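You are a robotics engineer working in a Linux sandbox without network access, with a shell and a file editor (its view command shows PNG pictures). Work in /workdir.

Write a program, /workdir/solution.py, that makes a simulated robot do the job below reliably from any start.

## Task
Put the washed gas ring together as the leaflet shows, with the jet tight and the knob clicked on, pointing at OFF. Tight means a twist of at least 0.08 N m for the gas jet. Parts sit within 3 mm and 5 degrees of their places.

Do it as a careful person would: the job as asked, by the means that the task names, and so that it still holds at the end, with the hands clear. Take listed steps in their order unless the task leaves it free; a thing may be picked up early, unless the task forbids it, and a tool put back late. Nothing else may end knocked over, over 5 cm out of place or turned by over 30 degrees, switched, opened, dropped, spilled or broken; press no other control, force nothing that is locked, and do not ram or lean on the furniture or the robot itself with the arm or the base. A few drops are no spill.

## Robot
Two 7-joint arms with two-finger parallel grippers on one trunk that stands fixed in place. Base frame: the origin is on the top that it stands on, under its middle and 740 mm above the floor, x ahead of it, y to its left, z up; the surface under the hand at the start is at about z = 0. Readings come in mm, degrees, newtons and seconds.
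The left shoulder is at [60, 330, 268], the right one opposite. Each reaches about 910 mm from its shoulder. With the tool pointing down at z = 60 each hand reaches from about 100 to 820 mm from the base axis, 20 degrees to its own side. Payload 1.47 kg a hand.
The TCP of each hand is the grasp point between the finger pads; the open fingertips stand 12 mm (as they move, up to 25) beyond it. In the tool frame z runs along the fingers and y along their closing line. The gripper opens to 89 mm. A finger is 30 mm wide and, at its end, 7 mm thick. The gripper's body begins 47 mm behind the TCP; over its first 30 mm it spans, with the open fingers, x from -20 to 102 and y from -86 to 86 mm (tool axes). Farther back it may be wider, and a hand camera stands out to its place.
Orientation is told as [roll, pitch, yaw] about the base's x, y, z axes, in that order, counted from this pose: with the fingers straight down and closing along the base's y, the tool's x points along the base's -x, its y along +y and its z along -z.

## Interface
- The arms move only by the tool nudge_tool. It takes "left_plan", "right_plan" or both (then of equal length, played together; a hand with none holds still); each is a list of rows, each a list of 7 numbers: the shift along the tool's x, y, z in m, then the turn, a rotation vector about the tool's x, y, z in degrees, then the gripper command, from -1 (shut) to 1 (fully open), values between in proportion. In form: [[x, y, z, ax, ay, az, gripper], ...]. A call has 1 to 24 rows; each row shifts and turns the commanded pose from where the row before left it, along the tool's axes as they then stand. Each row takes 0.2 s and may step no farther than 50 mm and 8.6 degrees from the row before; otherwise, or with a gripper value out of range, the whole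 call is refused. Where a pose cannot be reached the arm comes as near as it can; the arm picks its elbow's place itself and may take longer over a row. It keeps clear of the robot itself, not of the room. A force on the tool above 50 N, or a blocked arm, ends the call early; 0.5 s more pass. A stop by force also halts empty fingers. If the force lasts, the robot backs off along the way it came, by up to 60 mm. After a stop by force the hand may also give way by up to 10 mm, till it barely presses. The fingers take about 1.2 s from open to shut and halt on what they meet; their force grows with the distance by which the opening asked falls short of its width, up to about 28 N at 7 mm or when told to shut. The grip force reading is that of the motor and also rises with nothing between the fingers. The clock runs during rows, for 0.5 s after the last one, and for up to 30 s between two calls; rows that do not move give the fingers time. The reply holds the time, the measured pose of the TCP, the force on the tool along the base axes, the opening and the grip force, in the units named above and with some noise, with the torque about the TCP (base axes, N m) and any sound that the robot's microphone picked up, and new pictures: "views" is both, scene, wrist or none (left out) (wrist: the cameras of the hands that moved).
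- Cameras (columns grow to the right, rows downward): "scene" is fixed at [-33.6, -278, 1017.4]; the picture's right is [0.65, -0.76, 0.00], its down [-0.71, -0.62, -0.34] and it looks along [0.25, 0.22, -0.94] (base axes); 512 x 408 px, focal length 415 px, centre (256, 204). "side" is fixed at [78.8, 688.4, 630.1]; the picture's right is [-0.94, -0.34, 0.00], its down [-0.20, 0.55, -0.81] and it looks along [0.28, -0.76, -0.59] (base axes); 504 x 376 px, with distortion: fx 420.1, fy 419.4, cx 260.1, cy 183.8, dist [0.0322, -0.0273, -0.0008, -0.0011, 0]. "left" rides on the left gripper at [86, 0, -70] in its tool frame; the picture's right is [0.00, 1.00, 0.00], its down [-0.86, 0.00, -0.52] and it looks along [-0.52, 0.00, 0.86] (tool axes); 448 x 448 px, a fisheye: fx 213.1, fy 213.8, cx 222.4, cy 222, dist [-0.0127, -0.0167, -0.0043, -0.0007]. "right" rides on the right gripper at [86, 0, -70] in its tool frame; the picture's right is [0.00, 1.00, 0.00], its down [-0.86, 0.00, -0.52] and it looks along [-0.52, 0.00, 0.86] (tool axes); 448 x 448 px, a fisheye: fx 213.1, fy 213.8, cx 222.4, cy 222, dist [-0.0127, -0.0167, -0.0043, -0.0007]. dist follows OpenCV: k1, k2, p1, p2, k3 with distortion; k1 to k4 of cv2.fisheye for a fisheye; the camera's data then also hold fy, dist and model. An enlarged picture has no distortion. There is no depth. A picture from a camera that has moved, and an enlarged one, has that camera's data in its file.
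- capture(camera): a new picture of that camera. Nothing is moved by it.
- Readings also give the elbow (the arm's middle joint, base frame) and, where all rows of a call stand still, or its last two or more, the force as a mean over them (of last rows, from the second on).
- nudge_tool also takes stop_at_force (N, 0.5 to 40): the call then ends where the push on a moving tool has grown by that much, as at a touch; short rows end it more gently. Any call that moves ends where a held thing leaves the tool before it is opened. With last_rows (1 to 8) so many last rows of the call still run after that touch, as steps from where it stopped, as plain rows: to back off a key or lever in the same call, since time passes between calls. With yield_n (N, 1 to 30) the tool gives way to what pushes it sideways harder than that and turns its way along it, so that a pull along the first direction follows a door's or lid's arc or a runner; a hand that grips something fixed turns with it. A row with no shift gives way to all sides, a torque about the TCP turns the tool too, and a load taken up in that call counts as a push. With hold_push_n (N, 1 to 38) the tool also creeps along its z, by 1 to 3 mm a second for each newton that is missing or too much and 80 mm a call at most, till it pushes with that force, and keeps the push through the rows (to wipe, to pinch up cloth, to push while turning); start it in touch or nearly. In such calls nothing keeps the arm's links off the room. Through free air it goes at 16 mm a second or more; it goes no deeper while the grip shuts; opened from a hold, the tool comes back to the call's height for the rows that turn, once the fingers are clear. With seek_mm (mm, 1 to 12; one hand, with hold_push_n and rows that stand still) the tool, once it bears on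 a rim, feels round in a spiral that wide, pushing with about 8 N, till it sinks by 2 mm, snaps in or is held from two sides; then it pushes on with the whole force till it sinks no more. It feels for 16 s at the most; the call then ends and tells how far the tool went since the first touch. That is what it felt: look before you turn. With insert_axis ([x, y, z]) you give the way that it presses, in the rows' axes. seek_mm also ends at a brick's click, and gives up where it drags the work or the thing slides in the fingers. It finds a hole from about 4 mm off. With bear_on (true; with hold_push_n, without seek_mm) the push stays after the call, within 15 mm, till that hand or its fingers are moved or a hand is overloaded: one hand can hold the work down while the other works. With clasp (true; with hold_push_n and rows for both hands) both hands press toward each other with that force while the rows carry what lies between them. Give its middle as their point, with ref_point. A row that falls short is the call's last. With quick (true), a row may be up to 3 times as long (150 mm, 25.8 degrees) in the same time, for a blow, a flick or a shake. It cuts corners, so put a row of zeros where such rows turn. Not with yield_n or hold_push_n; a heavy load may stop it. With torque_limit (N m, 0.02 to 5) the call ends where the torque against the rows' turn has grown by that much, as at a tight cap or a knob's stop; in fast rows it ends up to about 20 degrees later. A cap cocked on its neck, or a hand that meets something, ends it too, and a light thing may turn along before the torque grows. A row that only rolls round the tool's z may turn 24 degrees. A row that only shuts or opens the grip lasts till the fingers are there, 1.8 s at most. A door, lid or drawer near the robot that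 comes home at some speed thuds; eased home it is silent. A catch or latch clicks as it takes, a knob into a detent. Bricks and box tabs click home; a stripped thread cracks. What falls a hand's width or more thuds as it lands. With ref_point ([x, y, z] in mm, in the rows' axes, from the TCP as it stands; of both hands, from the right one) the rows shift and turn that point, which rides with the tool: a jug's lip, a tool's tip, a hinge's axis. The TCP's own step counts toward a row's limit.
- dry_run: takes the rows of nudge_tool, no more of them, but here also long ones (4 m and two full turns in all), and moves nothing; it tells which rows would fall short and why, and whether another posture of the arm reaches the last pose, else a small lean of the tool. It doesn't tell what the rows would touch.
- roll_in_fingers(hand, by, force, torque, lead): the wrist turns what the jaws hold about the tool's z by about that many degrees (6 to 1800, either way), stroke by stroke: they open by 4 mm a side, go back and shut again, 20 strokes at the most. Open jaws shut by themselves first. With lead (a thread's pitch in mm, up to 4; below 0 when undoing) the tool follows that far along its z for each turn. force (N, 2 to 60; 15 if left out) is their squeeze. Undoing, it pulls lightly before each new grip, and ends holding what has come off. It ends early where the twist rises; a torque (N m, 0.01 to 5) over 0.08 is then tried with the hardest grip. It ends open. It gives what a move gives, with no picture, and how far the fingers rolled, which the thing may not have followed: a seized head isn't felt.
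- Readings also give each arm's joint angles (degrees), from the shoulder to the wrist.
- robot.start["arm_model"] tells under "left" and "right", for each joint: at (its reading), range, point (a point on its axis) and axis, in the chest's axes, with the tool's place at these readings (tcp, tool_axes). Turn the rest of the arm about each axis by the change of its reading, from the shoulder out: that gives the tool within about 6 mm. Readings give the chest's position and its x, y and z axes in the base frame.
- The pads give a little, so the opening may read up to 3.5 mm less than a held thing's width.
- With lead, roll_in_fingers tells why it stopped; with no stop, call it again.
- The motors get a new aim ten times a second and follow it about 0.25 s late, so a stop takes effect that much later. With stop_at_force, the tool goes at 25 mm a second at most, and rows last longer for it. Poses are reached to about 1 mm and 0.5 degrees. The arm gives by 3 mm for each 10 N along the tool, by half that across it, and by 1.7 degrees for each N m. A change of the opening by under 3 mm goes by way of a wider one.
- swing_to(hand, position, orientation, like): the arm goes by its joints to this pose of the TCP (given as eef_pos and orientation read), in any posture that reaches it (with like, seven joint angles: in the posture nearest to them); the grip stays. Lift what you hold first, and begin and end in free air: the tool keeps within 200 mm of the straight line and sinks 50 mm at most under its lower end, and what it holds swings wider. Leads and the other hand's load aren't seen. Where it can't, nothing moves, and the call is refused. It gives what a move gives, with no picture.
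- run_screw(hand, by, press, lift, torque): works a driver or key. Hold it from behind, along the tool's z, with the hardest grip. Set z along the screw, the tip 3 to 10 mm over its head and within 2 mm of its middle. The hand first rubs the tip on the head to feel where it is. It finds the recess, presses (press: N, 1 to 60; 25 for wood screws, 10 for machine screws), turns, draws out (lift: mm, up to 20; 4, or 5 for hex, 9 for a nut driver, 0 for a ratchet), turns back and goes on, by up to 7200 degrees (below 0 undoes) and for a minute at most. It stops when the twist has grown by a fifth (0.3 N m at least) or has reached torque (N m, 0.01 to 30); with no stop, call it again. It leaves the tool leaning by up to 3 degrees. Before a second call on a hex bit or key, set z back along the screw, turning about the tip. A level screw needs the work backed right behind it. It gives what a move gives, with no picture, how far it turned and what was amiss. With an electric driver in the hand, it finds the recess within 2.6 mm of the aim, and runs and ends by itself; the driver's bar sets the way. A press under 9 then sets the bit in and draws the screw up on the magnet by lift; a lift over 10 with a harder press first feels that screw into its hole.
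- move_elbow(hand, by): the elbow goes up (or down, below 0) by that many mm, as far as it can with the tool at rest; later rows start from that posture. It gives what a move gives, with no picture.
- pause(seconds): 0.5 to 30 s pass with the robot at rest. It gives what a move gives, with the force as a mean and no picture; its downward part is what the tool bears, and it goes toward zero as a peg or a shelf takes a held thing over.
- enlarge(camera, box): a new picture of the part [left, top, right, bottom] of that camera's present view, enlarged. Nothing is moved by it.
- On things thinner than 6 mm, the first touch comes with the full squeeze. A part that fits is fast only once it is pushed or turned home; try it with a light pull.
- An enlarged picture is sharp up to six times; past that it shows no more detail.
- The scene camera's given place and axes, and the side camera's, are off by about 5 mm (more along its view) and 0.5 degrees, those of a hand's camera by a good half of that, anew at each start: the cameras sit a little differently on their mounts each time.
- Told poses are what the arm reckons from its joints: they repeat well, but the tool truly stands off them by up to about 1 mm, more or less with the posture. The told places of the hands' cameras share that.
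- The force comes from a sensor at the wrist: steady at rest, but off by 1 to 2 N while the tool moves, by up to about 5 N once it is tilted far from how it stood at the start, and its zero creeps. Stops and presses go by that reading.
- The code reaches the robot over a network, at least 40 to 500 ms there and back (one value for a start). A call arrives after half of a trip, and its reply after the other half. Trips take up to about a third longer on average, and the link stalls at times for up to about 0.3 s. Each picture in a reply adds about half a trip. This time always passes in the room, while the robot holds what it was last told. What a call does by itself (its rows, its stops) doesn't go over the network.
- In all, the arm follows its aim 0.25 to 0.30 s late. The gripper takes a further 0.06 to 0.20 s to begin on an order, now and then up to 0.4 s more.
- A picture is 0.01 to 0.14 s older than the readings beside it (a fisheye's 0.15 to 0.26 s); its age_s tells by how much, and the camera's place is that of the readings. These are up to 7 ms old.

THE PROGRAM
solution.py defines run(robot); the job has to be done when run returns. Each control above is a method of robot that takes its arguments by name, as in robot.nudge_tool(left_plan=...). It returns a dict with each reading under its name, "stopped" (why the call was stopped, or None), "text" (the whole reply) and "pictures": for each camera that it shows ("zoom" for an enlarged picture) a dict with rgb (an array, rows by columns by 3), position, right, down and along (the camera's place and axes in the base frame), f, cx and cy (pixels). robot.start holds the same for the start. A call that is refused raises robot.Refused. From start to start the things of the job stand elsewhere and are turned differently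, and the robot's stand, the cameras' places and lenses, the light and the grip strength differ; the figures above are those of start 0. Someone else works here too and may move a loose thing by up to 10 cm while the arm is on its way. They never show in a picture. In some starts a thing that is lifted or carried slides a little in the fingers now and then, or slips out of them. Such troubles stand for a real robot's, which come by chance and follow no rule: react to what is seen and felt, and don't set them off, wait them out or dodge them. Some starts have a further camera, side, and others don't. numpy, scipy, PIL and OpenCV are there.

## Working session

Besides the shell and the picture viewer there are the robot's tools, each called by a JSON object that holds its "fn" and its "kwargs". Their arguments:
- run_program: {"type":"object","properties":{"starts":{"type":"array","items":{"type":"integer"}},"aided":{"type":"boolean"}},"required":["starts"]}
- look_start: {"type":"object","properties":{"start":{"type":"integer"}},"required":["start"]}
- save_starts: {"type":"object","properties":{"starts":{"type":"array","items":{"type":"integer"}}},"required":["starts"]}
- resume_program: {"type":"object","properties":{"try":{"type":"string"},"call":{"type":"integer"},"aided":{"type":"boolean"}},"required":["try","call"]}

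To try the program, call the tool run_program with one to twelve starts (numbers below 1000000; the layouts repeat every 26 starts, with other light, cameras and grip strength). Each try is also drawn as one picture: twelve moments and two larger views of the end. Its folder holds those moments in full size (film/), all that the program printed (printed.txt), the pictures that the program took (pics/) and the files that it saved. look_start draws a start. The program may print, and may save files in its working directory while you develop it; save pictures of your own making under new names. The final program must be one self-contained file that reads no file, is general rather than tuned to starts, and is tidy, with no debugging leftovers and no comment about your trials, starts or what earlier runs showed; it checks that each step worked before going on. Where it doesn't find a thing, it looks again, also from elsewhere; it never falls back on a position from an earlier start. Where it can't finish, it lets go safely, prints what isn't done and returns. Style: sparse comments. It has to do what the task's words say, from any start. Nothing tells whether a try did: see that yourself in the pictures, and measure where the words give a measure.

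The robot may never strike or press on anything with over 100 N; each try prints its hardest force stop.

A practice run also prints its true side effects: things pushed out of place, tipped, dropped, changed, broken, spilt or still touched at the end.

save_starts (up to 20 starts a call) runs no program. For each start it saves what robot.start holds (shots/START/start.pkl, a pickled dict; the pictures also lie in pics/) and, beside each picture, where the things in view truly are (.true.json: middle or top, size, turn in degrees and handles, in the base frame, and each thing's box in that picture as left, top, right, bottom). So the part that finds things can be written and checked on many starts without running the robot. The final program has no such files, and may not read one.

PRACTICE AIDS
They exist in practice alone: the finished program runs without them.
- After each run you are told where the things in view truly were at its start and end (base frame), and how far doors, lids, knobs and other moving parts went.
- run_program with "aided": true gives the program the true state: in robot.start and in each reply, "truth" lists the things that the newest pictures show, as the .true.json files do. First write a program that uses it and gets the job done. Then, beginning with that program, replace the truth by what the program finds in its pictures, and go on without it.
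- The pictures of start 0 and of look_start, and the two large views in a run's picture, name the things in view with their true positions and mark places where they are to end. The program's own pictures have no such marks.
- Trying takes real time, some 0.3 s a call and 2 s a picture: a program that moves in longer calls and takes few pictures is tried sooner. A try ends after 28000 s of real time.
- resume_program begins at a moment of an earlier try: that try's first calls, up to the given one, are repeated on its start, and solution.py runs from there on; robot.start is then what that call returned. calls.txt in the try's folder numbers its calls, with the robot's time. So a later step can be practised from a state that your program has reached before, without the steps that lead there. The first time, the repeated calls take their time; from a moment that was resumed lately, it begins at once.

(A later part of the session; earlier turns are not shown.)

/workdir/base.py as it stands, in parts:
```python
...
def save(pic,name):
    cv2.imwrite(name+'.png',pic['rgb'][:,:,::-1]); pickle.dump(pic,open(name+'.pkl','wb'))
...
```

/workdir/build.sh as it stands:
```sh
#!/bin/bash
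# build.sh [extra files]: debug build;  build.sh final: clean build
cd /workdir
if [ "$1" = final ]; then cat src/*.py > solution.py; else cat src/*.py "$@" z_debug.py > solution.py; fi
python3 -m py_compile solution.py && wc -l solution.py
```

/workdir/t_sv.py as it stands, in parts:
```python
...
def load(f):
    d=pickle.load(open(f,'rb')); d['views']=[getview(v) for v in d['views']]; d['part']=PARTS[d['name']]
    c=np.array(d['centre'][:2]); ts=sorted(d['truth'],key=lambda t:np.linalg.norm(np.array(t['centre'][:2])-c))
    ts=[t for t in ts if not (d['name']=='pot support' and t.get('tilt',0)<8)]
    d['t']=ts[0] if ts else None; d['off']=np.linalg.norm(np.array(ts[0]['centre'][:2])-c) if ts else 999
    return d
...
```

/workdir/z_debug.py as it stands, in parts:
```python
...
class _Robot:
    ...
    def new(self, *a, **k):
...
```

```bash
cd /workdir && cat src/a_geometry.py src/b_shapes.py; awk '{print $1,$2,$4}' runs/043_start300/calls.txt | sed -n '232,695p' | awk '{ if ($3==p) {n++} else { if (p!="") printf "%s@%s %s x%d; ", f, t, p, n; p=$3; n=1; f=$1; t=$2 } } END {printf "%s@%s %s x%d\n", f,t,p,n}' | cut -c1-5000
```

```text
"""Puts the gas ring together. Lengths are in mm and angles in degrees; poses are 4 x 4 matrices."""
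import re
from collections import namedtuple
from contextlib import suppress
from functools import cached_property, lru_cache
from itertools import product

import cv2
import numpy as np
from scipy.ndimage import gaussian_filter1d, map_coordinates, maximum_filter1d
from scipy.optimize import least_squares
from scipy.spatial import cKDTree
from scipy.spatial.transform import Rotation


class Trouble(Exception):
    """A step did not work and may be tried again."""


class OutOfReach(Trouble):
    """An arm fell short without touching anything."""


class Hopeless(Exception):
    """There is no use in trying again."""


# ---------------------------------------------------------------- geometry

DOWN = np.diag([-1.0, 1.0, -1.0, 1.0])


def shift(x=0.0, y=0.0, z=0.0):
    pose = np.eye(4)
    pose[:3, 3] = x, y, z
    return pose


def turn(x=0.0, y=0.0, z=0.0):
    pose = np.eye(4)
    pose[:3, :3] = Rotation.from_rotvec([x, y, z], degrees=True).as_matrix()
    return pose


def twist(six):
    return shift(*six[:3]) @ turn(*six[3:])


def untwist(pose):
    return np.r_[pose[:3, 3], Rotation.from_matrix(pose[:3, :3]).as_rotvec(degrees=True)]


def inverse(pose):
    return np.linalg.inv(pose)


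def carry(pose, points):
    return np.asarray(points, float) @ pose[:3, :3].T + pose[:3, 3]


def bearing(vector):
    return np.degrees(np.arctan2(vector[1], vector[0]))


def wrap(angle):
    return (angle + 180) % 360 - 180


def tilt(pose):
    return np.degrees(np.arccos(np.clip(pose[2, 2], -1, 1)))


def apart(a, b):
    """Level distance between two poses."""
    return np.linalg.norm(a[:2, 3] - b[:2, 3])


def level(pose, z=None):
    return shift(*pose[:2, 3], pose[2, 3] if z is None else z) @ turn(z=bearing(pose[:2, 0]))


def grid(low, high, step):
    axes = [np.linspace(a, b, int(np.ceil((b - a) / step)) + 1) for a, b in zip(low, high)]
    return np.stack(np.meshgrid(*axes, indexing="ij"), -1).reshape(-1, len(axes))


def lowest(shape, pose):
    return (shape.hull @ pose[2, :3]).min() + pose[2, 3]


class Shape:
    """A rigid thing: the edges that a camera can see and the solids that it fills."""

    def __init__(self, name, colour="black"):
        self.name, self.colour = name, colour
        self.points = self.tangents = self.hull = np.zeros((0, 3))
        self.boxes, self.lathes, self.walls = [], [], []

    def add(self, points, tangents, at, shown=True):
        self.hull = np.r_[self.hull, carry(at, points)]
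        if shown:
            self.points = np.r_[self.points, carry(at, points)]
            self.tangents = np.r_[self.tangents, tangents @ at[:3, :3].T]
        return self

    def line(self, corners, at=np.eye(4), step=2.0, closed=True):
        corners = np.array(corners, float)
        for a, b in zip(corners if closed else corners[:-1], np.roll(corners, -1, 0)):
            length = np.linalg.norm(b - a)
            n = max(1, int(length / step))
            self.add(a + np.outer((np.arange(n) + 1) / (n + 1), b - a), np.tile((b - a) / length, (n, 1)), at)
        return self

    def rectangle(self, x0, x1, y0, y1, z, **options):
        return self.line([(x0, y0, z), (x1, y0, z), (x1, y1, z), (x0, y1, z)], **options)

    def circle(self, r, z, at=np.eye(4), shown=True):
        a = np.linspace(0, 2 * np.pi, int(24 + 1.5 * r), endpoint=False)
        return self.add(np.c_[r * np.cos(a), r * np.sin(a), z + 0 * a], np.c_[-np.sin(a), np.cos(a), 0 * a], at, shown)

    def lathe(self, profile, at=np.eye(4), plain=()):
        """A solid of revolution; every corner of the (r, z) profile but the plain ones is an edge."""
        for i, (a, b) in enumerate(zip(profile, np.roll(profile, -1, 0))):
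            for k, (r, z) in enumerate(np.linspace(a, b, int(np.hypot(*(b - a)) / 4) + 1, endpoint=False)):
                if r > 0:
                    self.circle(r, z, at, k == 0 and i not in plain)
            if abs(b[1] - a[1]) > 4 and a[0] > 0:
                self.walls.append((at[:3, 3], np.array(a), b))
        corners = np.round(np.array(profile) * 10).astype(np.int32)
        mask = np.zeros(corners.max(0)[::-1] + 2, np.uint8)
        self.lathes.append((at[:3, 3], cv2.fillPoly(mask, [corners], 1) > 0))
        return self

    def box(self, low, high, at=np.eye(4), step=4.0):
        self.boxes.append((inverse(at), np.array(low, float), np.array(high, float)))
        points = grid(low, high, step)
        return self.add(points[np.any((points == low) | (points == high), 1)], None, at, shown=False)

    def join(self, other, at):
        self.boxes += [(into @ inverse(at), low, high) for into, low, high in other.boxes]
        return self.add(other.points, other.tangents, at)

    def edges(self, eye):
        """Points and tangents of the edges, with the outlines that round walls show to an eye at this place."""
        points, tangents = [self.points], [self.tangents]
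        for origin, a, b in self.walls:
            (x, y, z), (dr, dz) = eye - origin, b - a
            cosine = (a[0] + (z - a[1]) * dr / dz) / (np.hypot(x, y) + 1e-6)
            for side in (1, -1) if abs(cosine) < 0.9 else ():
                angle = np.arctan2(y, x) + side * np.arccos(cosine)
                plane = np.array([[np.cos(angle), np.sin(angle), 0], [0, 0, 1]])
                line = np.linspace(a, b, int(abs(dz) / 1.5) + 2)[1:-1] + (0.15, 0)
                points.append(origin + line @ plane)
                tangents.append(np.tile((b - a) @ plane / np.hypot(dr, dz), (len(line), 1)))
        return np.concatenate(points), np.concatenate(tangents)

    def solid(self, points):
        inside = np.zeros(points.shape[:-1], bool)
        for into, low, high in self.boxes:
            local = carry(into, points)
            inside |= np.all((local > low) & (local < high), -1)
        for origin, mask in self.lathes:
            local = (points - origin) * 10
            r, z = np.hypot(local[..., 0], local[..., 1]).round(), local[..., 2].round()
            inside |= mask[np.clip(z, -1, len(mask) - 1).astype(int), np.minimum(r, mask.shape[1] - 1).astype(int)]
        return inside


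# ---------------------------------------------------------------- the things

class Part(Shape):
    """A shape with what it takes to spot it: a colour, and a face at height `top` with an outline."""

    def __init__(self, name, colour, top, turns=(0,), spin=0):
        super().__init__(name, colour)
        self.top, self.turns, self.spin = top, turns, spin
        self.outline = Shape(name)
        self.face = np.zeros((0, 3))

    @cached_property
    def middle(self):
        return (self.hull.min(0) + self.hull.max(0)) / 2

    @cached_property
    def size(self):
        return np.linalg.norm(self.hull - self.middle, axis=1).max()

    def attitudes(self, step):
        """Poses in all orientations, about `step` apart, with the middle over the origin and the lowest point at 0."""
        for lean in range(0, 181, step):
            count = max(1, round(360 / step * np.sin(np.radians(lean))))
            for azimuth, spin in product(np.arange(count) * 360 / count, range(0, max(self.spin, 1), step)):
                pose = turn(z=azimuth) @ turn(y=lean) @ turn(z=spin) @ shift(*-self.middle)
                yield shift(z=-lowest(self, pose)) @ pose

    def round_face(self, inner, outer, *rims):
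        points = grid([-outer] * 2, [outer] * 2, outer / 14)
        r = np.linalg.norm(points, axis=1)
        points = points[(r >= inner) & (r <= outer)]
        self.face = np.c_[points, np.full(len(points), self.top)]
        for r in rims:
            self.outline.circle(r, self.top)
        return self

    def square_face(self, x0, x1, y0, y1):
        self.face = grid([x0 + 2, y0 + 2, self.top], [x1 - 2, y1 - 2, self.top], (y1 - y0) / 12 + 2)
        self.outline.rectangle(x0, x1, y0, y1, self.top)
        return self


SOCKETS = [turn(z=a) @ shift(92, 0, 58) @ turn(z=180) for a in (45, -45, 135, -135)]
SPINDLE = shift(-112, 0, 58)
SLOTS = [shift(x, -20, 12) @ turn(z=90) for x in (-69, -23, 23, 69)]
SAG = shift(z=-0.5) @ turn(y=1)  # how a support stands in a socket


def make_body():
    """Its origin lies on the table under the stud; x runs from the spindle to OFF."""
    body = Part("gas ring body", "steel", 58, range(-180, 180, 3)).square_face(-142, 98, -102, 102)
    body.rectangle(-142, 98, -102, 102, 57.7, step=8).box((-144, -104, 0), (100, 104, 57), step=5)
    for at in SOCKETS:
        body.rectangle(-12.5, 12.5, -9.5, 9.5, 18, at=at, step=3).rectangle(-9.5, 9.5, -6.5, 6.5, 18, at=at)
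        body.outline.rectangle(-9.5, 9.5, -6.5, 6.5, 18, at=at, step=1)
        body.box((-12.5, -9.5, 0), (12.5, 9.5, 18), at)
        for x, y in grid([-12.5, -9.5], [12.5, 9.5], 30):
            body.line([(x, y, 0), (x, y, 18)], at, 3, closed=False)
    body.lathe([(0, 58), (20, 58), (20, 62.5), (18.5, 64), (3, 64), (3, 72.7), (2, 74), (0, 74)], plain=(1, 4))
    body.lathe([(0, 0), (3.5, 0), (3.5, 13), (2.5, 14), (0, 14)], SPINDLE, plain=(1,))
    body.outline.circle(19.5, 63).circle(3, 72, shift(-112))
    strokes = [(-118.6, -107.3, y) for y in (24.5, 26.8, 29.2, 31.5, 36.5, 38.85)]
    strokes += [(-86.3, -77.5, y) for y in (2.1, 0.35, -5.7, -7.5)] + [(-117.1, -109, y) for y in (-24.05, -25.75)]
    for x0, x1, y in strokes:
        body.line([(x0, y, 58.2), (x1, y, 58.2)], closed=False)
    for x, y in ((-77.5, 2.1), (-77.5, -5.7), (-117.1, -24.05)):
        body.line([(x, y, 58.2), (x, y - 6.4, 58.2)], closed=False)
    return body


def make_holder(filled):
    holder = Part("draining holder", "blue", 12, range(-180, 180, 4)).square_face(-90, 90, -34, 34)
    holder.rectangle(-89.7, 89.7, -33.7, 33.7, 11.7, step=4).box((-89, -33, 0), (89, 33, 11.5), step=8)
    for at in SLOTS:
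        holder.rectangle(-12.5, 12.5, -9.5, 9.5, 20, at=at).box((-12.5, -9.5, 0), (12.5, 9.5, 20), at)
    for at in filled:
        holder.join(SUPPORT, at)
    return holder


def make_support():
    """Its origin is the foot of its post; its arm points along x."""
    support = Part("pot support", "black", 70, range(-180, 180, 5), spin=360).square_face(-8, 54, -5, 5)
    side = [(-8, 0), (-8, 70), (54, 70), (54, 63), (8, 51), (8, 0)]
    for y in (-5, 5):
        support.line([(x, y, z) for x, z in side])
    for x, z in side[:4] + side[5:]:
        support.line([(x, -5, z), (x, 5, z)], step=0.8, closed=False)
    support.box((-8, -5, 0), (8, 5, 70)).box((0, -5, 63), (54, 5, 70))
    return support.box((0, -5, 0), (47, 5, 6.5), shift(8, 0, 51) @ turn(y=-14.6))


def make_knob():
    """Its white mark points along x."""
    knob = Part("gas knob", "red", 12, spin=180).round_face(0, 15, 18)
    knob.lathe([(0, 10), (4, 10), (4, 0), (18, 0), (18, 10.5), (16.5, 12), (0, 12)], plain=(1,))
    knob.rectangle(3, 15, -1.3, 1.3, 25.2, step=0.5).rectangle(-16.8, 16.8, -5.6, 5.6, 23.8)
    for y in (-5.8, 5.8):
        knob.line([(-15, y, 12), (15, y, 12)], closed=False)
    return knob.box((-16.8, -5.6, 10), (16.8, 5.6, 24))


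BODY, SUPPORT, KNOB = make_body(), make_support(), make_knob()
HOLDER = make_holder([])
STAND = Shape("leaflet stand", None).box((0, -245, -4), (340, 265, 0), shift(120) @ turn(y=-53.9), step=10)
FENCE = Shape("the wall and the neighbours' things").box((320, -700, 0), (320, 700, 400), step=25)
FENCE.box((90, -700, 0), (320, -470, 280), step=25).box((-300, -420, 0), (320, -420, 100), step=15)
FENCE.box((90, 570, 0), (320, 700, 280), step=25).box((-300, 420, 0), (320, 420, 60), step=15)
DISH = Part("spill dish", "black", 19).round_face(30, 66, 69.4).lathe(
    [(20.5, 0), (64.5, 0), (69.4, 19), (65.8, 19), (61, 4), (20.5, 2.2)], plain=(0, 1))
JET = Part("gas jet", "brass", 15).round_face(0, 7, 8.7).lathe(
    [(0, 10), (3.3, 10), (3.3, 0), (8.8, 0), (8.6, 15), (4, 19), (0.9, 19), (0, 19)], plain=(1,))
TUBE = Part("mixing tube", "steel", 30).round_face(10.8, 13.2, 14, 9.8).lathe(
    [(9.8, 1.2), (11, 0), (13, 0), (14, 1), (14, 29), (13, 30), (11, 30), (9.8, 28.8)])
HEAD = Part("burner head", "steel", 13).round_face(24, 49, 51.8).lathe(
    [(14.6, 0), (20, 0), (20, 8), (51.8, 8), (51.8, 12.8), (38.5, 12.8), (38.5, 17.6), (37, 19), (35.3, 18.6),
     (35.1, 12.8), (20, 12.8), (20, 23), (19, 24), (9, 23.8), (9, 20), (14.6, 20)], plain=(14, 15))
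RING = Part("flame ring", "brass", 12).round_face(42, 50, 51.8, 39.5).lathe(
    [(39.1, 0.8), (52, 0.2), (51.8, 12), (40, 12), (39.1, 11)])
COVER = Part("ring cover", "black", 12).round_face(38, 52, 54, 35.5).lathe(
    [(35, 0), (38.5, 0), (38.5, 5.3), (54.1, 5.3), (54.1, 10.5), (52.5, 12.3), (36.6, 13), (35.1, 11.4)])
CROWN = Part("inner crown", "brass", 16).round_face(14.5, 23, 25, 12.5).lathe(
    [(12, 6), (21, 6), (21, 0), (25, 0), (25, 15.6), (24.5, 16), (13, 16), (12, 15)])
CAP = Part("flame cap", "black", 13).round_face(0, 24, 26.8).lathe(
    [(0, 0), (11.5, 0), (11.5, 7.3), (26.9, 7.3), (26.6, 13.5), (0, 15)])
232@516.9 move_elbow x1; 233@517.2 dry_run x1; 234@521.5 nudge_tool x1; 235@521.9 enlarge x1; 236@524.2 move_elbow x1; 237@530.6 nudge_tool x2; 239@534.8 move_elbow x1; 240@540.4 nudge_tool x1; 241@540.7 enlarge x1; 242@544.4 nudge_tool x1; 243@544.9 enlarge x1; 244@549.0 nudge_tool x1; 245@549.3 enlarge x1; 246@553.0 nudge_tool x1; 247@553.3 enlarge x1; 248@557.4 nudge_tool x1; 249@557.8 enlarge x1; 250@567.6 move_elbow x1; 251@567.9 dry_run x13; 264@577.6 nudge_tool x1; 265@577.9 enlarge x1; 266@583.6 move_elbow x1; 267@589.8 nudge_tool x2; 269@594.6 move_elbow x5; 274@607.7 nudge_tool x1; 275@608.9 move_elbow x2; 277@610.5 dry_run x1; 278@616.2 nudge_tool x2; 280@619.2 enlarge x1; 281@621.0 move_elbow x1; 282@626.9 nudge_tool x2; 284@629.9 move_elbow x1; 285@630.3 dry_run x1; 286@631.5 move_elbow x1; 287@631.8 dry_run x1; 288@633.0 move_elbow x1; 289@633.3 dry_run x1; 290@634.5 move_elbow x1; 291@634.8 dry_run x1; 292@636.0 move_elbow x1; 293@636.3 dry_run x1; 294@637.5 move_elbow x1; 295@637.9 dry_run x1; 296@643.5 nudge_tool x2; 298@645.9 enlarge x1; 299@646.4 dry_run x2; 301@651.9 move_elbow x1; 302@658.4 nudge_tool x2; 304@663.1 move_elbow x5; 309@676.3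 nudge_tool x1; 310@677.4 move_elbow x2; 312@679.0 dry_run x1; 313@685.5 nudge_tool x2; 315@687.7 enlarge x1; 316@689.6 move_elbow x1; 317@695.3 nudge_tool x2; 319@699.1 move_elbow x1; 320@699.5 dry_run x1; 321@700.6 move_elbow x1; 322@701.0 dry_run x1; 323@702.2 move_elbow x1; 324@702.5 dry_run x1; 325@703.8 move_elbow x1; 326@704.1 dry_run x1; 327@705.3 move_elbow x1; 328@705.6 dry_run x1; 329@706.8 move_elbow x1; 330@707.1 dry_run x1; 331@712.8 nudge_tool x2; 333@715.2 enlarge x1; 334@715.8 dry_run x2; 336@722.1 move_elbow x1; 337@727.8 nudge_tool x2; 339@732.0 move_elbow x5; 344@744.7 nudge_tool x1; 345@745.9 move_elbow x2; 347@747.5 dry_run x1; 348@753.2 nudge_tool x2; 350@755.5 enlarge x1; 351@757.5 move_elbow x1; 352@764.0 nudge_tool x2; 354@767.9 move_elbow x1; 355@768.2 dry_run x1; 356@769.4 move_elbow x1; 357@769.8 dry_run x1; 358@771.0 move_elbow x1; 359@771.4 dry_run x1; 360@772.5 move_elbow x1; 361@772.9 dry_run x1; 362@774.0 move_elbow x1; 363@774.4 dry_run x1; 364@775.6 move_elbow x1; 365@776.0 dry_run x1; 366@781.7 nudge_tool x2; 368@784.1 enlarge x1; 369@784.7 dry_run x2; 371@790.3 move_elbow x1; 372@796.8 nudge_tool x2; 374@801.3 move_elbow x5; 379@814.0 nudge_tool x1; 380@815.2 move_elbow x2; 382@816.7 dry_run x1; 383@822.5 nudge_tool x2; 385@824.8 enlarge x1; 386@826.7 move_elbow x1; 387@832.4 nudge_tool x2; 389@835.4 move_elbow x1; 390@835.8 dry_run x1; 391@837.0 move_elbow x1; 392@837.3 dry_run x1; 393@838.5 move_elbow x1; 394@838.8 dry_run x1; 395@840.0 move_elbow x1; 396@840.4 dry_run x1; 397@841.6 move_elbow x1; 398@841.9 dry_run x1; 399@843.1 move_elbow x1; 400@843.4 dry_run x1; 401@849.1 nudge_tool x2; 403@851.6 enlarge x1; 404@852.1 dry_run x2; 406@857.6 move_elbow x1; 407@863.3 nudge_tool x2; 409@867.2 move_elbow x5; 414@879.5 nudge_tool x1;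 415@880.8 move_elbow x2; 417@882.4 dry_run x1; 418@888.0 nudge_tool x2; 420@890.3 enlarge x1; 421@892.3 move_elbow x1; 422@898.0 nudge_tool x2; 424@901.0 move_elbow x1; 425@901.4 dry_run x1; 426@902.6 move_elbow x1; 427@902.9 dry_run x1; 428@904.1 move_elbow x1; 429@904.4 dry_run x1; 430@905.6 move_elbow x1; 431@906.0 dry_run x1; 432@907.2 move_elbow x1; 433@907.5 dry_run x1; 434@908.7 move_elbow x1; 435@909.1 dry_run x1; 436@914.8 nudge_tool x2; 438@917.2 enlarge x1; 439@917.8 dry_run x2; 441@923.0 move_elbow x1; 442@928.7 nudge_tool x2; 444@932.5 move_elbow x5; 449@945.0 nudge_tool x1; 450@946.1 move_elbow x2; 452@947.7 dry_run x1; 453@953.4 nudge_tool x2; 455@955.6 enlarge x1; 456@957.5 move_elbow x1; 457@963.2 nudge_tool x2; 459@966.3 move_elbow x1; 460@966.6 dry_run x1; 461@967.8 move_elbow x1; 462@968.2 dry_run x1; 463@969.4 move_elbow x1; 464@969.7 dry_run x1; 465@970.9 move_elbow x1; 466@971.2 dry_run x1; 467@972.4 move_elbow x1; 468@972.8 dry_run x1; 469@973.9 move_elbow x1; 470@974.3 dry_run x1; 471@980.0 nudge_tool x2; 473@982.4 enlarge x1; 474@982.9 dry_run x2; 476@988.1 move_elbow x1; 477@993.8 nudge_tool x2; 479@997.9 move_elbow x5; 484@1010.3 nudge_tool x1; 485@1011.5 move_elbow x2; 487@1013.1 dry_run x1; 488@1018.8 nudge_tool x2; 490@1021.0 enlarge x1; 491@1023.0 move_elbow x1; 492@1028.7 nudge_tool x2; 494@1031.8 move_elbow x1; 495@1032.1 dry_run x1; 496@1033.3 move_elbow x1; 497@1033.7 dry_run x1; 498@1034.9 move_elbow x1; 499@1035.2 dry_run x1; 500@1036.5 move_elbow x1; 501@1036.8 dry_run x1; 502@1038.0 move_elbow x1; 503@1038.4 dry_run x1; 504@1039.6 move_elbow x1; 505@1039.9 dry_run x1; 506@1045.6 nudge_tool x2; 508@1048.0 enlarge x1; 509@1048.5 dry_run x2; 511@1053.9 move_elbow x1; 512@1059.6 nudge_tool x2; 514@1063.3 move_elbow x5; 519@1076.0 nudge_tool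 x1; 520@1077.2 move_elbow x2; 522@1078.8 dry_run x1; 523@1084.4 nudge_tool x2; 525@1086.6 enlarge x1; 526@1088.6 move_elbow x1; 527@1094.4 nudge_tool x2; 529@1097.5 move_elbow x1; 530@1097.8 dry_run x1; 531@1099.0 
```

```bash
cd /workdir && python3 - <<'E'
from PIL import Image
import glob
fs=sorted(glob.glob('runs/043_start300/film/*.png'))
ims=[Image.open(f).convert('RGB') for f in fs]
print(ims[0].size)
W,H=ims[0].size
box=(int(W*0.38),int(H*0.2),int(W*0.8),int(H*0.62))
sel=[0,2,3,4,5,6,7,9,11]
w=420;h=int(w*(box[3]-box[1])/(box[2]-box[0]))
M=Image.new('RGB',(w*3,h*3))
for k,i in enumerate(sel):
    M.paste(ims[i].crop(box).resize((w,h),Image.LANCZOS),((k%3)*w,(k//3)*h))
M.save('/tmp/m.png')
E
ls runs/043_start300/pics | head -150 | tr '\n' ' '; cat z_debug.py
```

```text
(640, 400)
000_left.json 000_left.png 000_right.json 000_right.png 000_scene.json 000_scene.png 000_side.json 000_side.png 008_scene.json 008_scene.png 014_zoom.json 014_zoom.png 017_zoom.json 017_zoom.png 019_zoom.json 019_zoom.png 022_zoom.json 022_zoom.png 024_zoom.json 024_zoom.png 031_scene.json 031_scene.png 032_zoom.json 032_zoom.png 033_zoom.json 033_zoom.png 034_zoom.json 034_zoom.png 035_zoom.json 035_zoom.png 036_zoom.json 036_zoom.png 037_zoom.json 037_zoom.png 046_zoom.json 046_zoom.png 049_zoom.json 049_zoom.png 055_zoom.json 055_zoom.png 060_zoom.json 060_zoom.png 061_zoom.json 061_zoom.png 069_zoom.json 069_zoom.png 074_zoom.json 074_zoom.png 077_zoom.json 077_zoom.png 083_zoom.json 083_zoom.png 088_zoom.json 088_zoom.png 089_zoom.json 089_zoom.png 099_zoom.json 099_zoom.png 103_zoom.json 103_zoom.png 106_zoom.json 106_zoom.png 112_zoom.json 112_zoom.png 116_zoom.json 116_zoom.png 117_zoom.json 117_zoom.png 125_zoom.json 125_zoom.png 129_zoom.json 129_zoom.png 132_zoom.json 132_zoom.png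 138_zoom.json 138_zoom.png 142_zoom.json 142_zoom.png 143_zoom.json 143_zoom.png 151_zoom.json 151_zoom.png 155_zoom.json 155_zoom.png 158_zoom.json 158_zoom.png 164_zoom.json 164_zoom.png 168_zoom.json 168_zoom.png 169_zoom.json 169_zoom.png 176_zoom.json 176_zoom.png 180_zoom.json 180_zoom.png 183_zoom.json 183_zoom.png 188_zoom.json 188_zoom.png 193_zoom.json 193_zoom.png 194_zoom.json 194_zoom.png 200_zoom.json 200_zoom.png 204_zoom.json 204_zoom.png 208_zoom.json 208_zoom.png 213_zoom.json 213_zoom.png 217_zoom.json 217_zoom.png 218_zoom.json 218_zoom.png 224_zoom.json 224_zoom.png 234_zoom.json 234_zoom.png 237_zoom.json 237_zoom.png 247_zoom.json 247_zoom.png 253_zoom.json 253_zoom.png 256_zoom.json 256_zoom.png 266_zoom.json 266_zoom.png 273_zoom.json 273_zoom.png 275_zoom.json 275_zoom.png 277_zoom.json 277_zoom.png 279_zoom.json 279_zoom.png 281_zoom.json 281_zoom.png 298_zoom.json 298_zoom.png 314_zoom.json 314_zoom.png 333_zoom.json 333_zoom.png 351_zoom.json 351_zoom.png 370_zoom.json 370_zoom.png 

# ================= DEBUG (not part of the final program)
import time as _time, traceback as _tb, pickle as _pickle
np.set_printoptions(suppress=True, precision=2, linewidth=200)
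_LOG = []
_TRUTH = []
_N = [0]
_J = [None]


def _log(*a):
    t = _J[0].arms[0].readings.get("t", 0) if _J[0] else 0
    with open("log.txt", "a") as f:
        print(f"[{_N[0]:3d} {t:6.1f}]", *a, file=f)


class _Robot:
    def __init__(self, robot):
        self._r, self.start, self.Refused = robot, robot.start, robot.Refused

    def __getattr__(self, name):
        def call(**k):
            r = getattr(self._r, name)(**k)
            _N[0] += 1
            for t in r.get('truth') or []:
                _TRUTH.append((_N[0], t))
            opts = {a: b for a, b in k.items() if "plan" not in a}
            side = "left" if "left_plan" in k or k.get("hand") == "left" else "right"
            if name == "dry_run":
                if "short" in r["text"]:
                    _log("   dry_run", side, r["text"][:230].replace("\n", " "))
            elif name not in ("enlarge", "capture"):
                extra = [l for l in r["text"].split("\n") if not re.match(r"(left_|right_|chest|t:|left joints|right joints)", l)]
                _log("  ", name, side[0], len(k.get(side + "_plan", [])), opts or "", np.array(r[side + "_eef_pos"]), np.array(r[side + "_orientation"]), "F", np.array(r[side + "_contact_force"]),
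                     "T", np.array(r[side + "_wrist_torque"]), "w", r[side + "_grip_width"], "E", int(r[side + "_elbow"][2]), "|", " ".join(extra)[:400])
            return r
        return call


def _overlay(view, shape, pose, name):
    im = cv2.resize((255 * (view.rgb / 255) ** 0.7).astype(np.uint8), None, fx=1.5, fy=1.5, interpolation=cv2.INTER_CUBIC)
    pass
    for u in view.edges(shape, pose)[1]:
        cv2.circle(im, tuple(np.round(((u + .5) * 1.5 - .5) * 8).astype(int)), 7, (0, 255, 0), -1, cv2.LINE_AA, 3)
    cv2.imwrite(name, im[:, :, ::-1], [cv2.IMWRITE_JPEG_QUALITY, 88])


_fit0 = fit


def fit(views, shape, pose, freedom, reach=3.0):
    import sys
    f = _fit0(views, shape, pose, freedom, reach)
    who = sys._getframe(1).f_code.co_name
    if who not in ("spot", "settle", "<listcomp>", "<genexpr>", "calibrate") and not (who == "inspect_load" and (sys._getframe(1).f_locals["drop"] or sys._getframe(1).f_locals["swing"])):
        j = _J[0]
        rel = untwist(inverse(j.body.pose) @ f.pose) if j.body.pose is not None else ""
        _log(f" FIT {who} {shape.name} score {f.score:.2f} n {sum(len(m.weights) for m in f.matches)} change(tool)", (lambda d: np.r_[j.arm.pose[:3, :3].T @ (f.pose[:3, 3] - pose[:3, 3]), j.arm.pose[:3, :3].T @ pose[:3, :3] @ d[3:]])(untwist(inverse(pose) @ f.pose)), "in body", rel)
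        tag = f"f{_N[0]:03d}_{who}_{shape.name.split()[-1]}"
        _overlay(views[0], shape, f.pose, tag + ".jpg")
        v = views[0]
        _pickle.dump(dict(rgb=v.rgb.astype(np.float16), pose=v.pose, focal=v.focal, centre=v.centre, tool=j.arm.pose, width=j.arm.width, start=pose, end=f.pose, name=shape.name, body=j.body.pose,
                          hiding=[(s.name, p) for s, p in v.hiding]), open(tag + ".pkl", "wb"))
    return f


def _wrap(cls, name):
    old = getattr(cls, name)

    def new(self, *a, **k):
        def show(x):
            if isinstance(x, Thing):
                return x.part.name + ("" if x.pose is None else str(untwist(x.pose)))
            if isinstance(x, Step):
                return x.part.name
            if isinstance(x, Arm):
                return x.side
            if isinstance(x, np.ndarray) and x.shape == (4, 4):
                return str(untwist(x))
            if isinstance(x, list) and x and isinstance(x[0], Thing):
                return str([t.part.name for t in x])
            if isinstance(x, (bool, type(None), float, int)) or isinstance(x, np.ndarray) and x.size < 4:
                return str(x)
            return "."
        _log(">", name, *map(show, a))
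        try:
            r = old(self, *a, **k)
        except Trouble as e:
            _log("! TROUBLE in", name, e)
            raise
        _log("<", name, *[show(x) for x in a if isinstance(x, Thing)], "=", show(r))
        return r
    setattr(cls, name, new)


for _n in "search rake calibrate take finish lower release tighten click_on fit_part choose recognise hand_views back_off set_down bring_out insert is_seated leave trace make_out".split():
    if hasattr(Job, _n):
        _wrap(Job, _n)
_wrap(Arm, 'swing')
_spot0 = spot


def spot(view, part, centre, radius, *a, **k):
    fits = _spot0(view, part, centre, radius, *a, **k)
    good = [f for f in fits if f.score > 0.28]
    if good:
        _log("   spot", part.name, [(round(float(f.score), 2), untwist(f.pose)[[0, 1, 2, 5]].round().tolist()) for f in good])
    return fits


_note0 = Arm.note


def _note(self, reply, slack=None):
    before = self.aim
    r = _note0(self, reply, slack)
    _log("      aim: step", untwist(self.aim)[:3] - untwist(before)[:3], "miss", self.pose[:3, 3] - self.aim[:3, 3], untwist(self.pose @ inverse(self.aim))[3:])
    return r


Arm.note = _note
_init0 = Job.__init__


def _init(self, robot):
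    _init0(self, robot)
    _J[0] = self


Job.__init__ = _init
_work0 = Job.work


def _work(self):
    try:
        if "ONLY" in globals():
            self.take_stock()
            for step in LEAFLET:
                if step.part.name.split()[-1] in ONLY:
                    try:
                        self.fit_part(step)
                    except Hopeless as e:
                        print("FAILED", step.part.name, e)
                        _log("FAILED", step.part.name, e)
                        self.leave()
            return
        _work0(self)
    except Exception:
        _log(_tb.format_exc())
        raise


Job.work = _work
_run0 = run


def run(robot):
    try:
        _run0(_Robot(robot))
    except Exception:
        _log(_tb.format_exc())
        print(_tb.format_exc()[-200:])


def _save(job, index):
    parents = {id(t): ("t", i) for i, t in enumerate(job.things)}
    parents.update({id(a): ("a", i) for i, a in enumerate(job.arms)})
    arms = [{k: (v.__dict__ if k == "camera" else v) for k, v in a.__dict__.items() if k not in ("robot", "readings")} for a in job.arms]
    things = [(t.local, parents.get(id(t.parent)), t.lost, t.grip and tuple(t.grip)) for t in job.things]
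    _pickle.dump(dict(arms=arms, things=things, index=index, arm=job.arms.index(job.arm), n=_N[0], done=[job.things.index(t) for t in job.done],
                      extra={k: v for k, v in job.__dict__.items() if k in ("bare", "tried", "scene_fix")}), open(f"state{index:02d}_{_N[0]}.pkl", "wb"))


def _load(robot, path):
    d = _pickle.load(open(path, "rb"))
    class R:
        start = _pickle.load(open("/workdir/shots/16/start.pkl", "rb"))
    job, readings = Job(R), dict(robot.start)
    job.robot = robot
    job.__dict__.update(d["extra"])
    for a, state in zip(job.arms, d["arms"]):
        a.__dict__.update(state); a.robot, a.readings = robot, readings
        a.camera = View.__new__(View); a.camera.__dict__.update(state["camera"])
    job.arm = job.arms[d["arm"]]
    for t, (local, p, lost, grip) in zip(job.things, d["things"]):
        t.local, t.lost, t.grip, t.parent = local, lost, grip and Grip(*grip), p and (job.things if p[0] == "t" else job.arms)[p[1]]
    job.done = [job.things[i] for i in d["done"]]
    _J[0], _N[0] = job, d["n"]
    return job, d["index"]


_fit_part0 = Job.fit_part


def _fit_part(self, step):
    _save(self, len(self.done))
    return _fit_part0(self, step)


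Job.fit_part = _fit_part
if "RESUME" in globals():
    def _run0(robot):
        job, index = _load(robot, RESUME)
        if "EXPERIMENT" in globals():
            return EXPERIMENT(job)
        try:
            for step in LEAFLET[index:globals().get("UNTIL", 99)]:
                job.fit_part(step)
        except (Trouble, Hopeless) as e:
            print("Stopped", e)
        job.leave()


_settle0 = settle


def settle(views, part, guesses):
    r = _settle0(views, part, guesses)
    _log("      settle", [(round(tilt(p)), carry(p, part.middle).round().tolist()) for p in r[:3]])
    return r


_survey0 = Job.survey


def _survey(self, thing, centre, radius):
    n0 = _N[0]; t0 = _time.time()
    views, guesses = _survey0(self, thing, centre, radius)
    truth = list({tuple(t["centre"]): t for n, t in _TRUTH if n > n0 and t["name"] == thing.part.name}.values())
    _log("SURVEY", thing.part.name, np.array(centre), radius, len(views), f"{_time.time() - t0:.0f}s", "best", [(round(float(e), 1), carry(g, thing.part.middle).round().tolist()) for e, g in guesses[:2]], "truth", [(t["centre"], t.get("tilt", 0)) for t in truth if t["centre"][2] < 90 or t.get("tilt", 0) > 6 or len(truth) < 2])
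    data = [dict(rgb=v.rgb.astype(np.float16), pose=v.pose, focal=v.focal, centre=v.centre, hiding=[(s.name, p) for s, p in v.hiding], width=89) for v in views]
    _pickle.dump(dict(name=thing.part.name, centre=centre, radius=radius, views=data, truth=truth, guesses=guesses, body=self.body.pose), open(f"survey{_N[0]:03d}.pkl", "wb"))
    return views, guesses


Job.survey = _survey
_take0 = Job.take


def _take(self, thing, ways):
    r = _take0(self, thing, ways)
    if r:
        _log("   TOOK", thing.part.name, "w", thing.grip.width, "z", thing.grip.z, "tool tilt", round(tilt(self.arm.pose @ DOWN)), "part tilt", round(tilt(thing.pose)))
    return r


Job.take = _take
if "DROPS" in globals():
    import random as _random
    _bring0 = Job.bring
    _dropped = []

    def _bring(self, thing, goal):
        import sys
        arm, rng = self.arm, _random.Random(int(goal[0, 3] * 1000))
        if thing in _dropped or rng.random() > DROPS.get(thing.part.name.split()[-1], 0):
            return _bring0(self, thing, goal)
        _dropped.append(thing)
        rows = arm.rows(arm.low_route(goal, carry(thing.local, thing.part.hull), self.terrain(thing)))
        cut = max(rng.randrange(len(rows) // 3, len(rows)) - 2, 0)
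        arm.asked = arm.width + 5
        arm.play([r if i < cut else r[:6] + [2 * arm.asked / 89 - 1] for i, r in enumerate(rows)][:cut + 4])
        arm.play(arm.still(2))
        arm.rise(30)
        arm.grip(0)
        raise Trouble("DROPPED ON PURPOSE")

    Job.bring = _bring


_inspect0 = Job.inspect_load


def _inspect(self, thing):
    before = thing.pose
    r = _inspect0(self, thing)
    d = inverse(before) @ thing.pose
    if np.linalg.norm(d[:3, 3]) > 1.5 or tilt(d) > 2 or not r:
        _log("   SLID", thing.part.name, thing.pose[:3, 3] - before[:3, 3], round(tilt(d)), r)
    return r


Job.inspect_load = _inspect
```

View /tmp/m.png

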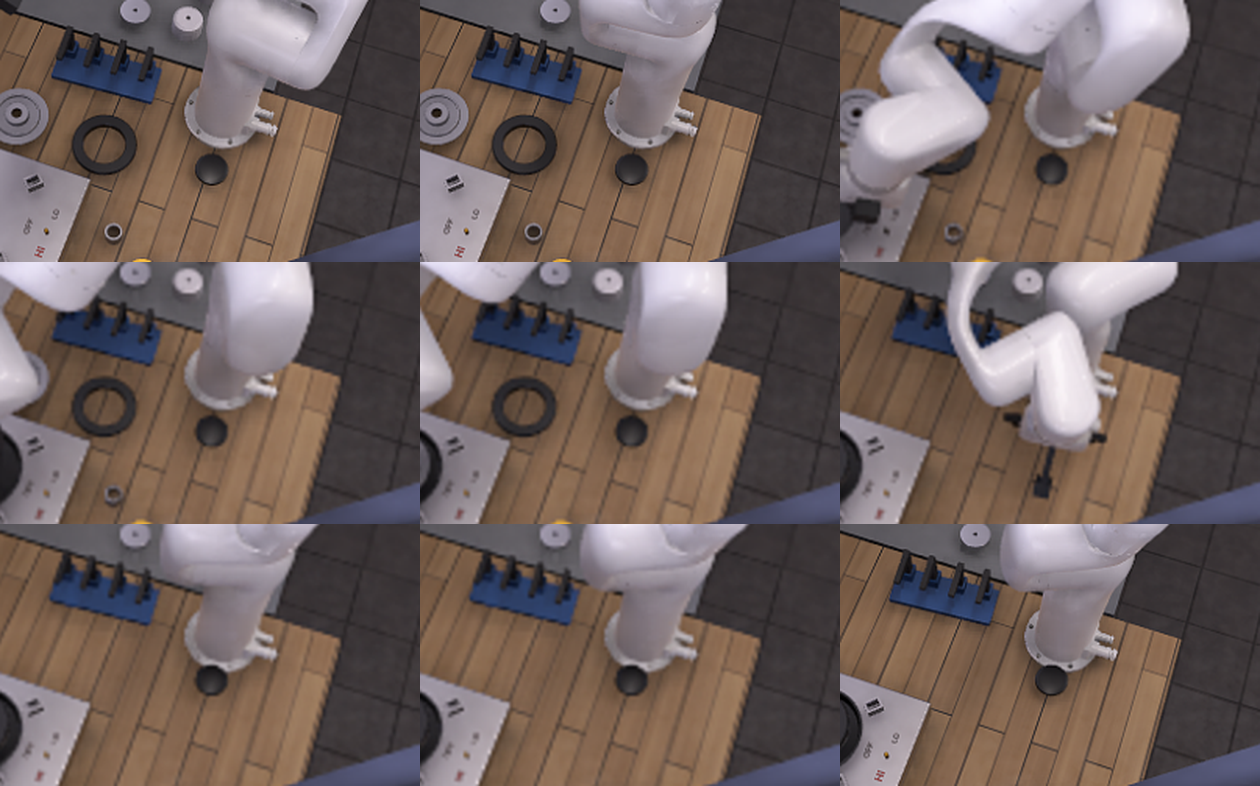

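```bash
cd /workdir && cp solution.py clean_043.py && ./build.sh && python3 - <<'E'
import json,glob
for f in sorted(glob.glob('runs/043_start300/pics/2[0-8]*_zoom.json')):
    d=json.load(open(f)); print(f[-13:], {k:d[k] for k in d if k in('camera','position','along')})
E
```

```text
1933 solution.py
200_zoom.json {'position': [458.1, -31.1, 232.4], 'along': [-0.4467, 0.2619, -0.8555]}
204_zoom.json {'position': [180.5, -47.0, 158.4], 'along': [-0.5009, 0.1354, -0.8548]}
208_zoom.json {'position': [180.5, -44.0, 110.8], 'along': [-0.5007, 0.1358, -0.8549]}
213_zoom.json {'position': [179.9, -44.1, 112.5], 'along': [-0.5006, 0.1357, -0.855]}
217_zoom.json {'position': [422.6, -85.2, 213.5], 'along': [-0.3644, 0.3621, -0.858]}
218_zoom.json {'position': [422.6, -85.2, 213.5], 'along': [-0.3644, 0.3621, -0.858]}
224_zoom.json {'position': [423.0, -85.0, 238.8], 'along': [-0.3643, 0.362, -0.8581]}
234_zoom.json {'position': [36.7, -118.7, 133.0], 'along': [0.0779, -0.7149, -0.6949]}
237_zoom.json {'position': [34.0, -115.8, 88.2], 'along': [0.078, -0.7154, -0.6944]}
247_zoom.json {'position': [277.8, -92.1, 319.5], 'along': [-0.4498, -0.2552, -0.8558]}
253_zoom.json {'position': [40.5, -126.1, 132.8], 'along': [0.0706, -0.7163, -0.6942]}
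256_zoom.json {'position': [39.4, -125.8, 88.7], 'along': [0.0706, -0.716, -0.6946]}
266_zoom.json {'position': [282.3, -102.5, 319.5], 'along': [-0.4494, -0.2583, -0.8552]}
273_zoom.json {'position': [254.4, 16.4, 241.4], 'along': [0.516, 0.0182, -0.8564]}
275_zoom.json {'position': [298.5, -144.3, 240.7], 'along': [0.2532, 0.4493, -0.8568]}
277_zoom.json {'position': [399.2, -43.5, 240.6], 'along': [-0.3486, 0.3822, -0.8558]}
279_zoom.json {'position': [426.9, -54.2, 240.4], 'along': [-0.5141, -0.0899, -0.853]}
281_zoom.json {'position': [353.2, 105.8, 240.7], 'along': [-0.0718, -0.5159, -0.8536]}
```

{"fn": "run_program", "kwargs": {"starts": [300]}}

```text
start 300: the program ran to its end; ended at 1716 s after 974 calls; force stops 1, the hardest at 50 N; side effects: none; picture: runs/044_start300/film.png
truly, at the start (base frame, mm): spill dish middle [391.0, 232.0, 10.0], turned -94.0 degrees; mixing tube middle [160.0, -68.0, 15.0], turned -53.0 degrees; burner head middle [381.0, -208.0, 12.0], turned -85.0 degrees; flame ring middle [215.0, 163.0, 6.0], turned 156.0 degrees; ring cover middle [227.0, -209.0, 7.0], turned -101.0 degrees; inner crown middle [97.0, -22.0, 8.0], turned 98.0 degrees; flame cap middle [47.0, -226.0, 8.0], turned 120.0 degrees; pot support middle [201.0, -337.0, 47.0], turned -87.0 degrees; pot support middle [247.0, -335.0, 47.0], turned -87.0 degrees; pot support middle [293.0, -332.0, 47.0], turned -87.0 degrees; pot support middle [339.0, -330.0, 47.0], turned -87.0 degrees; gas jet middle [53.0, 93.0, 10.0], turned -125.0 degrees; gas knob middle [133.0, 46.0, 13.0], turned 68.0 degrees; leaflet middle [584.0, -25.0, 133.0], turned -90.0 degrees; gas ring body middle [352.0, -25.0, 38.0], turned -90.0 degrees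; blue draining holder middle [270.0, -337.0, 16.0], turned -87.0 degrees
truly, at the end (base frame, mm): spill dish middle [362.0, -25.0, 68.0], turned -94.0 degrees; mixing tube middle [363.0, -25.0, 79.0], turned -68.0 degrees; burner head middle [362.0, -25.0, 86.0], turned -55.0 degrees; flame ring middle [362.0, -25.0, 93.0], turned 111.0 degrees; ring cover middle [363.0, -24.0, 101.0], turned -86.0 degrees; inner crown middle [362.0, -25.0, 100.0], turned 68.0 degrees; flame cap middle [53.0, -253.0, 8.0], turned 112.0 degrees; pot support middle [207.0, -335.0, 46.0], turned -84.0 degrees; pot support middle [252.0, -331.0, 46.0], turned -84.0 degrees; pot support middle [299.0, -326.0, 47.0], turned -84.0 degrees; pot support middle [344.0, -322.0, 46.0], turned -84.0 degrees; gas jet middle [362.0, -25.0, 74.0], turned 174.0 degrees; gas knob middle [133.0, 46.0, 13.0], turned 68.0 degrees; mill spindle middle [138.0, -647.0, 88.0], turned -90.0 degrees; spindle holder middle [138.0, -715.0, 9.0], turned -90.0 degrees; salt grinding ring middle [63.0, -567.0, 8.0], turned -90.0 degrees
Stopped: cannot reach the flame cap. Not fitted: flame cap, pot support, pot support, pot support, pot support, gas knob
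```

```bash
cd /workdir; cat lg.py | head -30; grep -n "fit_part\|TROUBLE\|stopped\|Stopped" runs/044_start300/log.txt | cut -c1-220 | head -50; ls runs/044_start300/state*
```

```text
import sys,re
# lg.py run [from to] [-v]: compact log
a=[x for x in sys.argv[1:] if x[0]!='-']; v='-v' in sys.argv
import glob
f=glob.glob(f'/workdir/runs/{a[0]}*/log.txt')[0]
lo,hi=(int(a[1]),int(a[2])) if len(a)>2 else (0,10**6)
n=0
for l in open(f):
    m=re.match(r'\[\s*(\d+)',l)
    if m: n=int(m.group(1))
    if not lo<=n<=hi: continue
    if re.search(r'[<>] (recognise|choose|release)|< (fit_part|seat|take)|> (seat)',l): continue
    if 'move_elbow' in l and not v: continue
    if 'aim:' in l and '-a' not in sys.argv: continue
    if not v and ('spot ' in l or ('nudge_tool' in l and l.rstrip().endswith('|') and 'force' not in l and 'hold' not in l)): continue
    l=re.sub(r' +',' ',l.rstrip()).replace('[ ','[').replace('the force on the tool changed by as much as was asked; the commanded pose now lies on the','FORCE').replace('nudge_tool','nt').replace('change(tool)','d')
    print(l[:260])
91:[ 29   63.2] > fit_part spill dish
136:[ 50  117.3]    nudge_tool r 15 {'stop_at_force': 8} [294.  -43.2  88.9] [-16.3  -0.2 104.8] F [0.3 1.2 0.4] T [-0.17  0.02 -0.01] w 5.6 E 563 | stopped in row 15 (right hand): the force on the tool changed by as muc
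150:[ 53  124.0] < fit_part = None
151:[ 53  124.0] > fit_part gas jet
194:[ 73  151.3]    nudge_tool r 19 {'stop_at_force': 8} [361.6 -24.4  95.9] [-0.3  0.3 90.1] F [-0.6 -0.1  0.4] T [ 0.03 -0.06  0.02] w 18.2 E 556 | stopped in row 14 (right hand): the force on the tool changed by as mu
201:[ 75  224.7]    roll_in_fingers r 0 {'hand': 'right', 'by': 1800, 'force': 15, 'torque': 0.15, 'lead': 1.0} [361.5 -24.7  90.3] [  -0.3   -0.2 -164.6] F [ 0.1  0.3 -0.1] T [-0.06  0.01  0.  ] w 27.1 E 554 | fingers r
214:[ 78  271.3] < fit_part = None
215:[ 78  271.3] > fit_part mixing tube
260:[ 99  304.2]    nudge_tool r 3 {'stop_at_force': 8} [362.3 -24.5  97.2] [   0.     0.4 -179.5] F [0.4 0.1 0.2] T [-0.03  0.05  0.  ] w 27.7 E 556 | stopped in row 3 (right hand): the force on the tool changed by as m
274:[102  309.4] < fit_part = None
275:[102  309.4] > fit_part burner head
320:[123  343.6]    nudge_tool r 4 {'stop_at_force': 8} [362.3 -24.2 112.7] [ -0.2  -0.1 164.9] F [-0.7 -0.6  0.6] T [ 0.01 -0.03  0.  ] w 39.3 E 558 | stopped in row 4 (right hand): the force on the tool changed by as m
334:[126  348.5] < fit_part = None
335:[126  348.5] > fit_part flame ring
392:[149  382.7] < fit_part = None
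393:[149  382.7] > fit_part ring cover
450:[172  417.9] < fit_part = None
451:[172  417.9] > fit_part inner crown
508:[195  450.5] < fit_part = None
509:[195  450.5] > fit_part flame cap
545:[210  475.2] ! TROUBLE in take the fingers missed the flame cap
546:[210  475.2] ! TROUBLE in bring_out the fingers missed the flame cap
590:[227  503.2]    nudge_tool r 5 {'stop_at_force': 8} [  52.6 -229.    35.7] [  0.9 -15.2 -84.3] F [ 0.8 -0.4  0.1] T [ 0.03  0.12 -0.02] w 63.7 E 163 | the right forearm leant on something, up to 60 N hardest press of
592:[227  505.1] ! TROUBLE in take the fingers met something over the flame cap
593:[227  505.1] ! TROUBLE in bring_out the fingers met something over the flame cap
635:[243  531.5]    nudge_tool r 5 {'stop_at_force': 8} [  53.8 -227.7   36.5] [  1.  -15.  -84.6] F [ 0.8 -0.5  0.3] T [ 0.06  0.12 -0.02] w 63.7 E 164 | the right forearm leant on something, up to 51 N hardest press of
637:[243  533.4] ! TROUBLE in take the fingers met something over the flame cap
638:[243  533.4] ! TROUBLE in bring_out the fingers met something over the flame cap
729:[285  620.8] ! TROUBLE in bring_out cannot reach the flame cap
777:[304  651.8]    nudge_tool r 1  [  49.2 -227.6   38. ] [ -0.2 -14.8 -83.9] F [ 1.  -1.   0.6] T [ 0.08  0.16 -0.04] w 0.0 E 165 | the right forearm leant on something, up to 12 N hardest press of base, trunk or arm s
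779:[304  653.9] ! TROUBLE in take the fingers missed the flame cap
780:[304  653.9] ! TROUBLE in bring_out the fingers missed the flame cap
886:[350  733.4] ! TROUBLE in bring_out cannot reach the flame cap
991:[395  808.0] ! TROUBLE in bring_out cannot reach the flame cap
1209:[512  987.2] ! TROUBLE in bring_out cannot reach the flame cap
1314:[557 1060.1] ! TROUBLE in bring_out cannot reach the flame cap
1419:[602 1133.5] ! TROUBLE in bring_out cannot reach the flame cap
1524:[647 1207.0] ! TROUBLE in bring_out cannot reach the flame cap
1742:[764 1385.9] ! TROUBLE in bring_out cannot reach the flame cap
1847:[809 1459.5] ! TROUBLE in bring_out cannot reach the flame cap
1952:[854 1533.1] ! TROUBLE in bring_out cannot reach the flame cap
2172:[972 1712.9] ! TROUBLE in bring_out cannot reach the flame cap
2184:    self.fit_part(step)
2186:  File "solution.py", line 1847, in _fit_part
2187:    return _fit_part0(self, step)
2190:  File "solution.py", line 1611, in fit_part
runs/044_start300/state00_29.pkl
runs/044_start300/state01_53.pkl
runs/044_start300/state02_78.pkl
runs/044_start300/state03_102.pkl
runs/044_start300/state04_126.pkl
runs/044_start300/state05_149.pkl
runs/044_start300/state06_172.pkl
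runs/044_start300/state07_195.pkl
```

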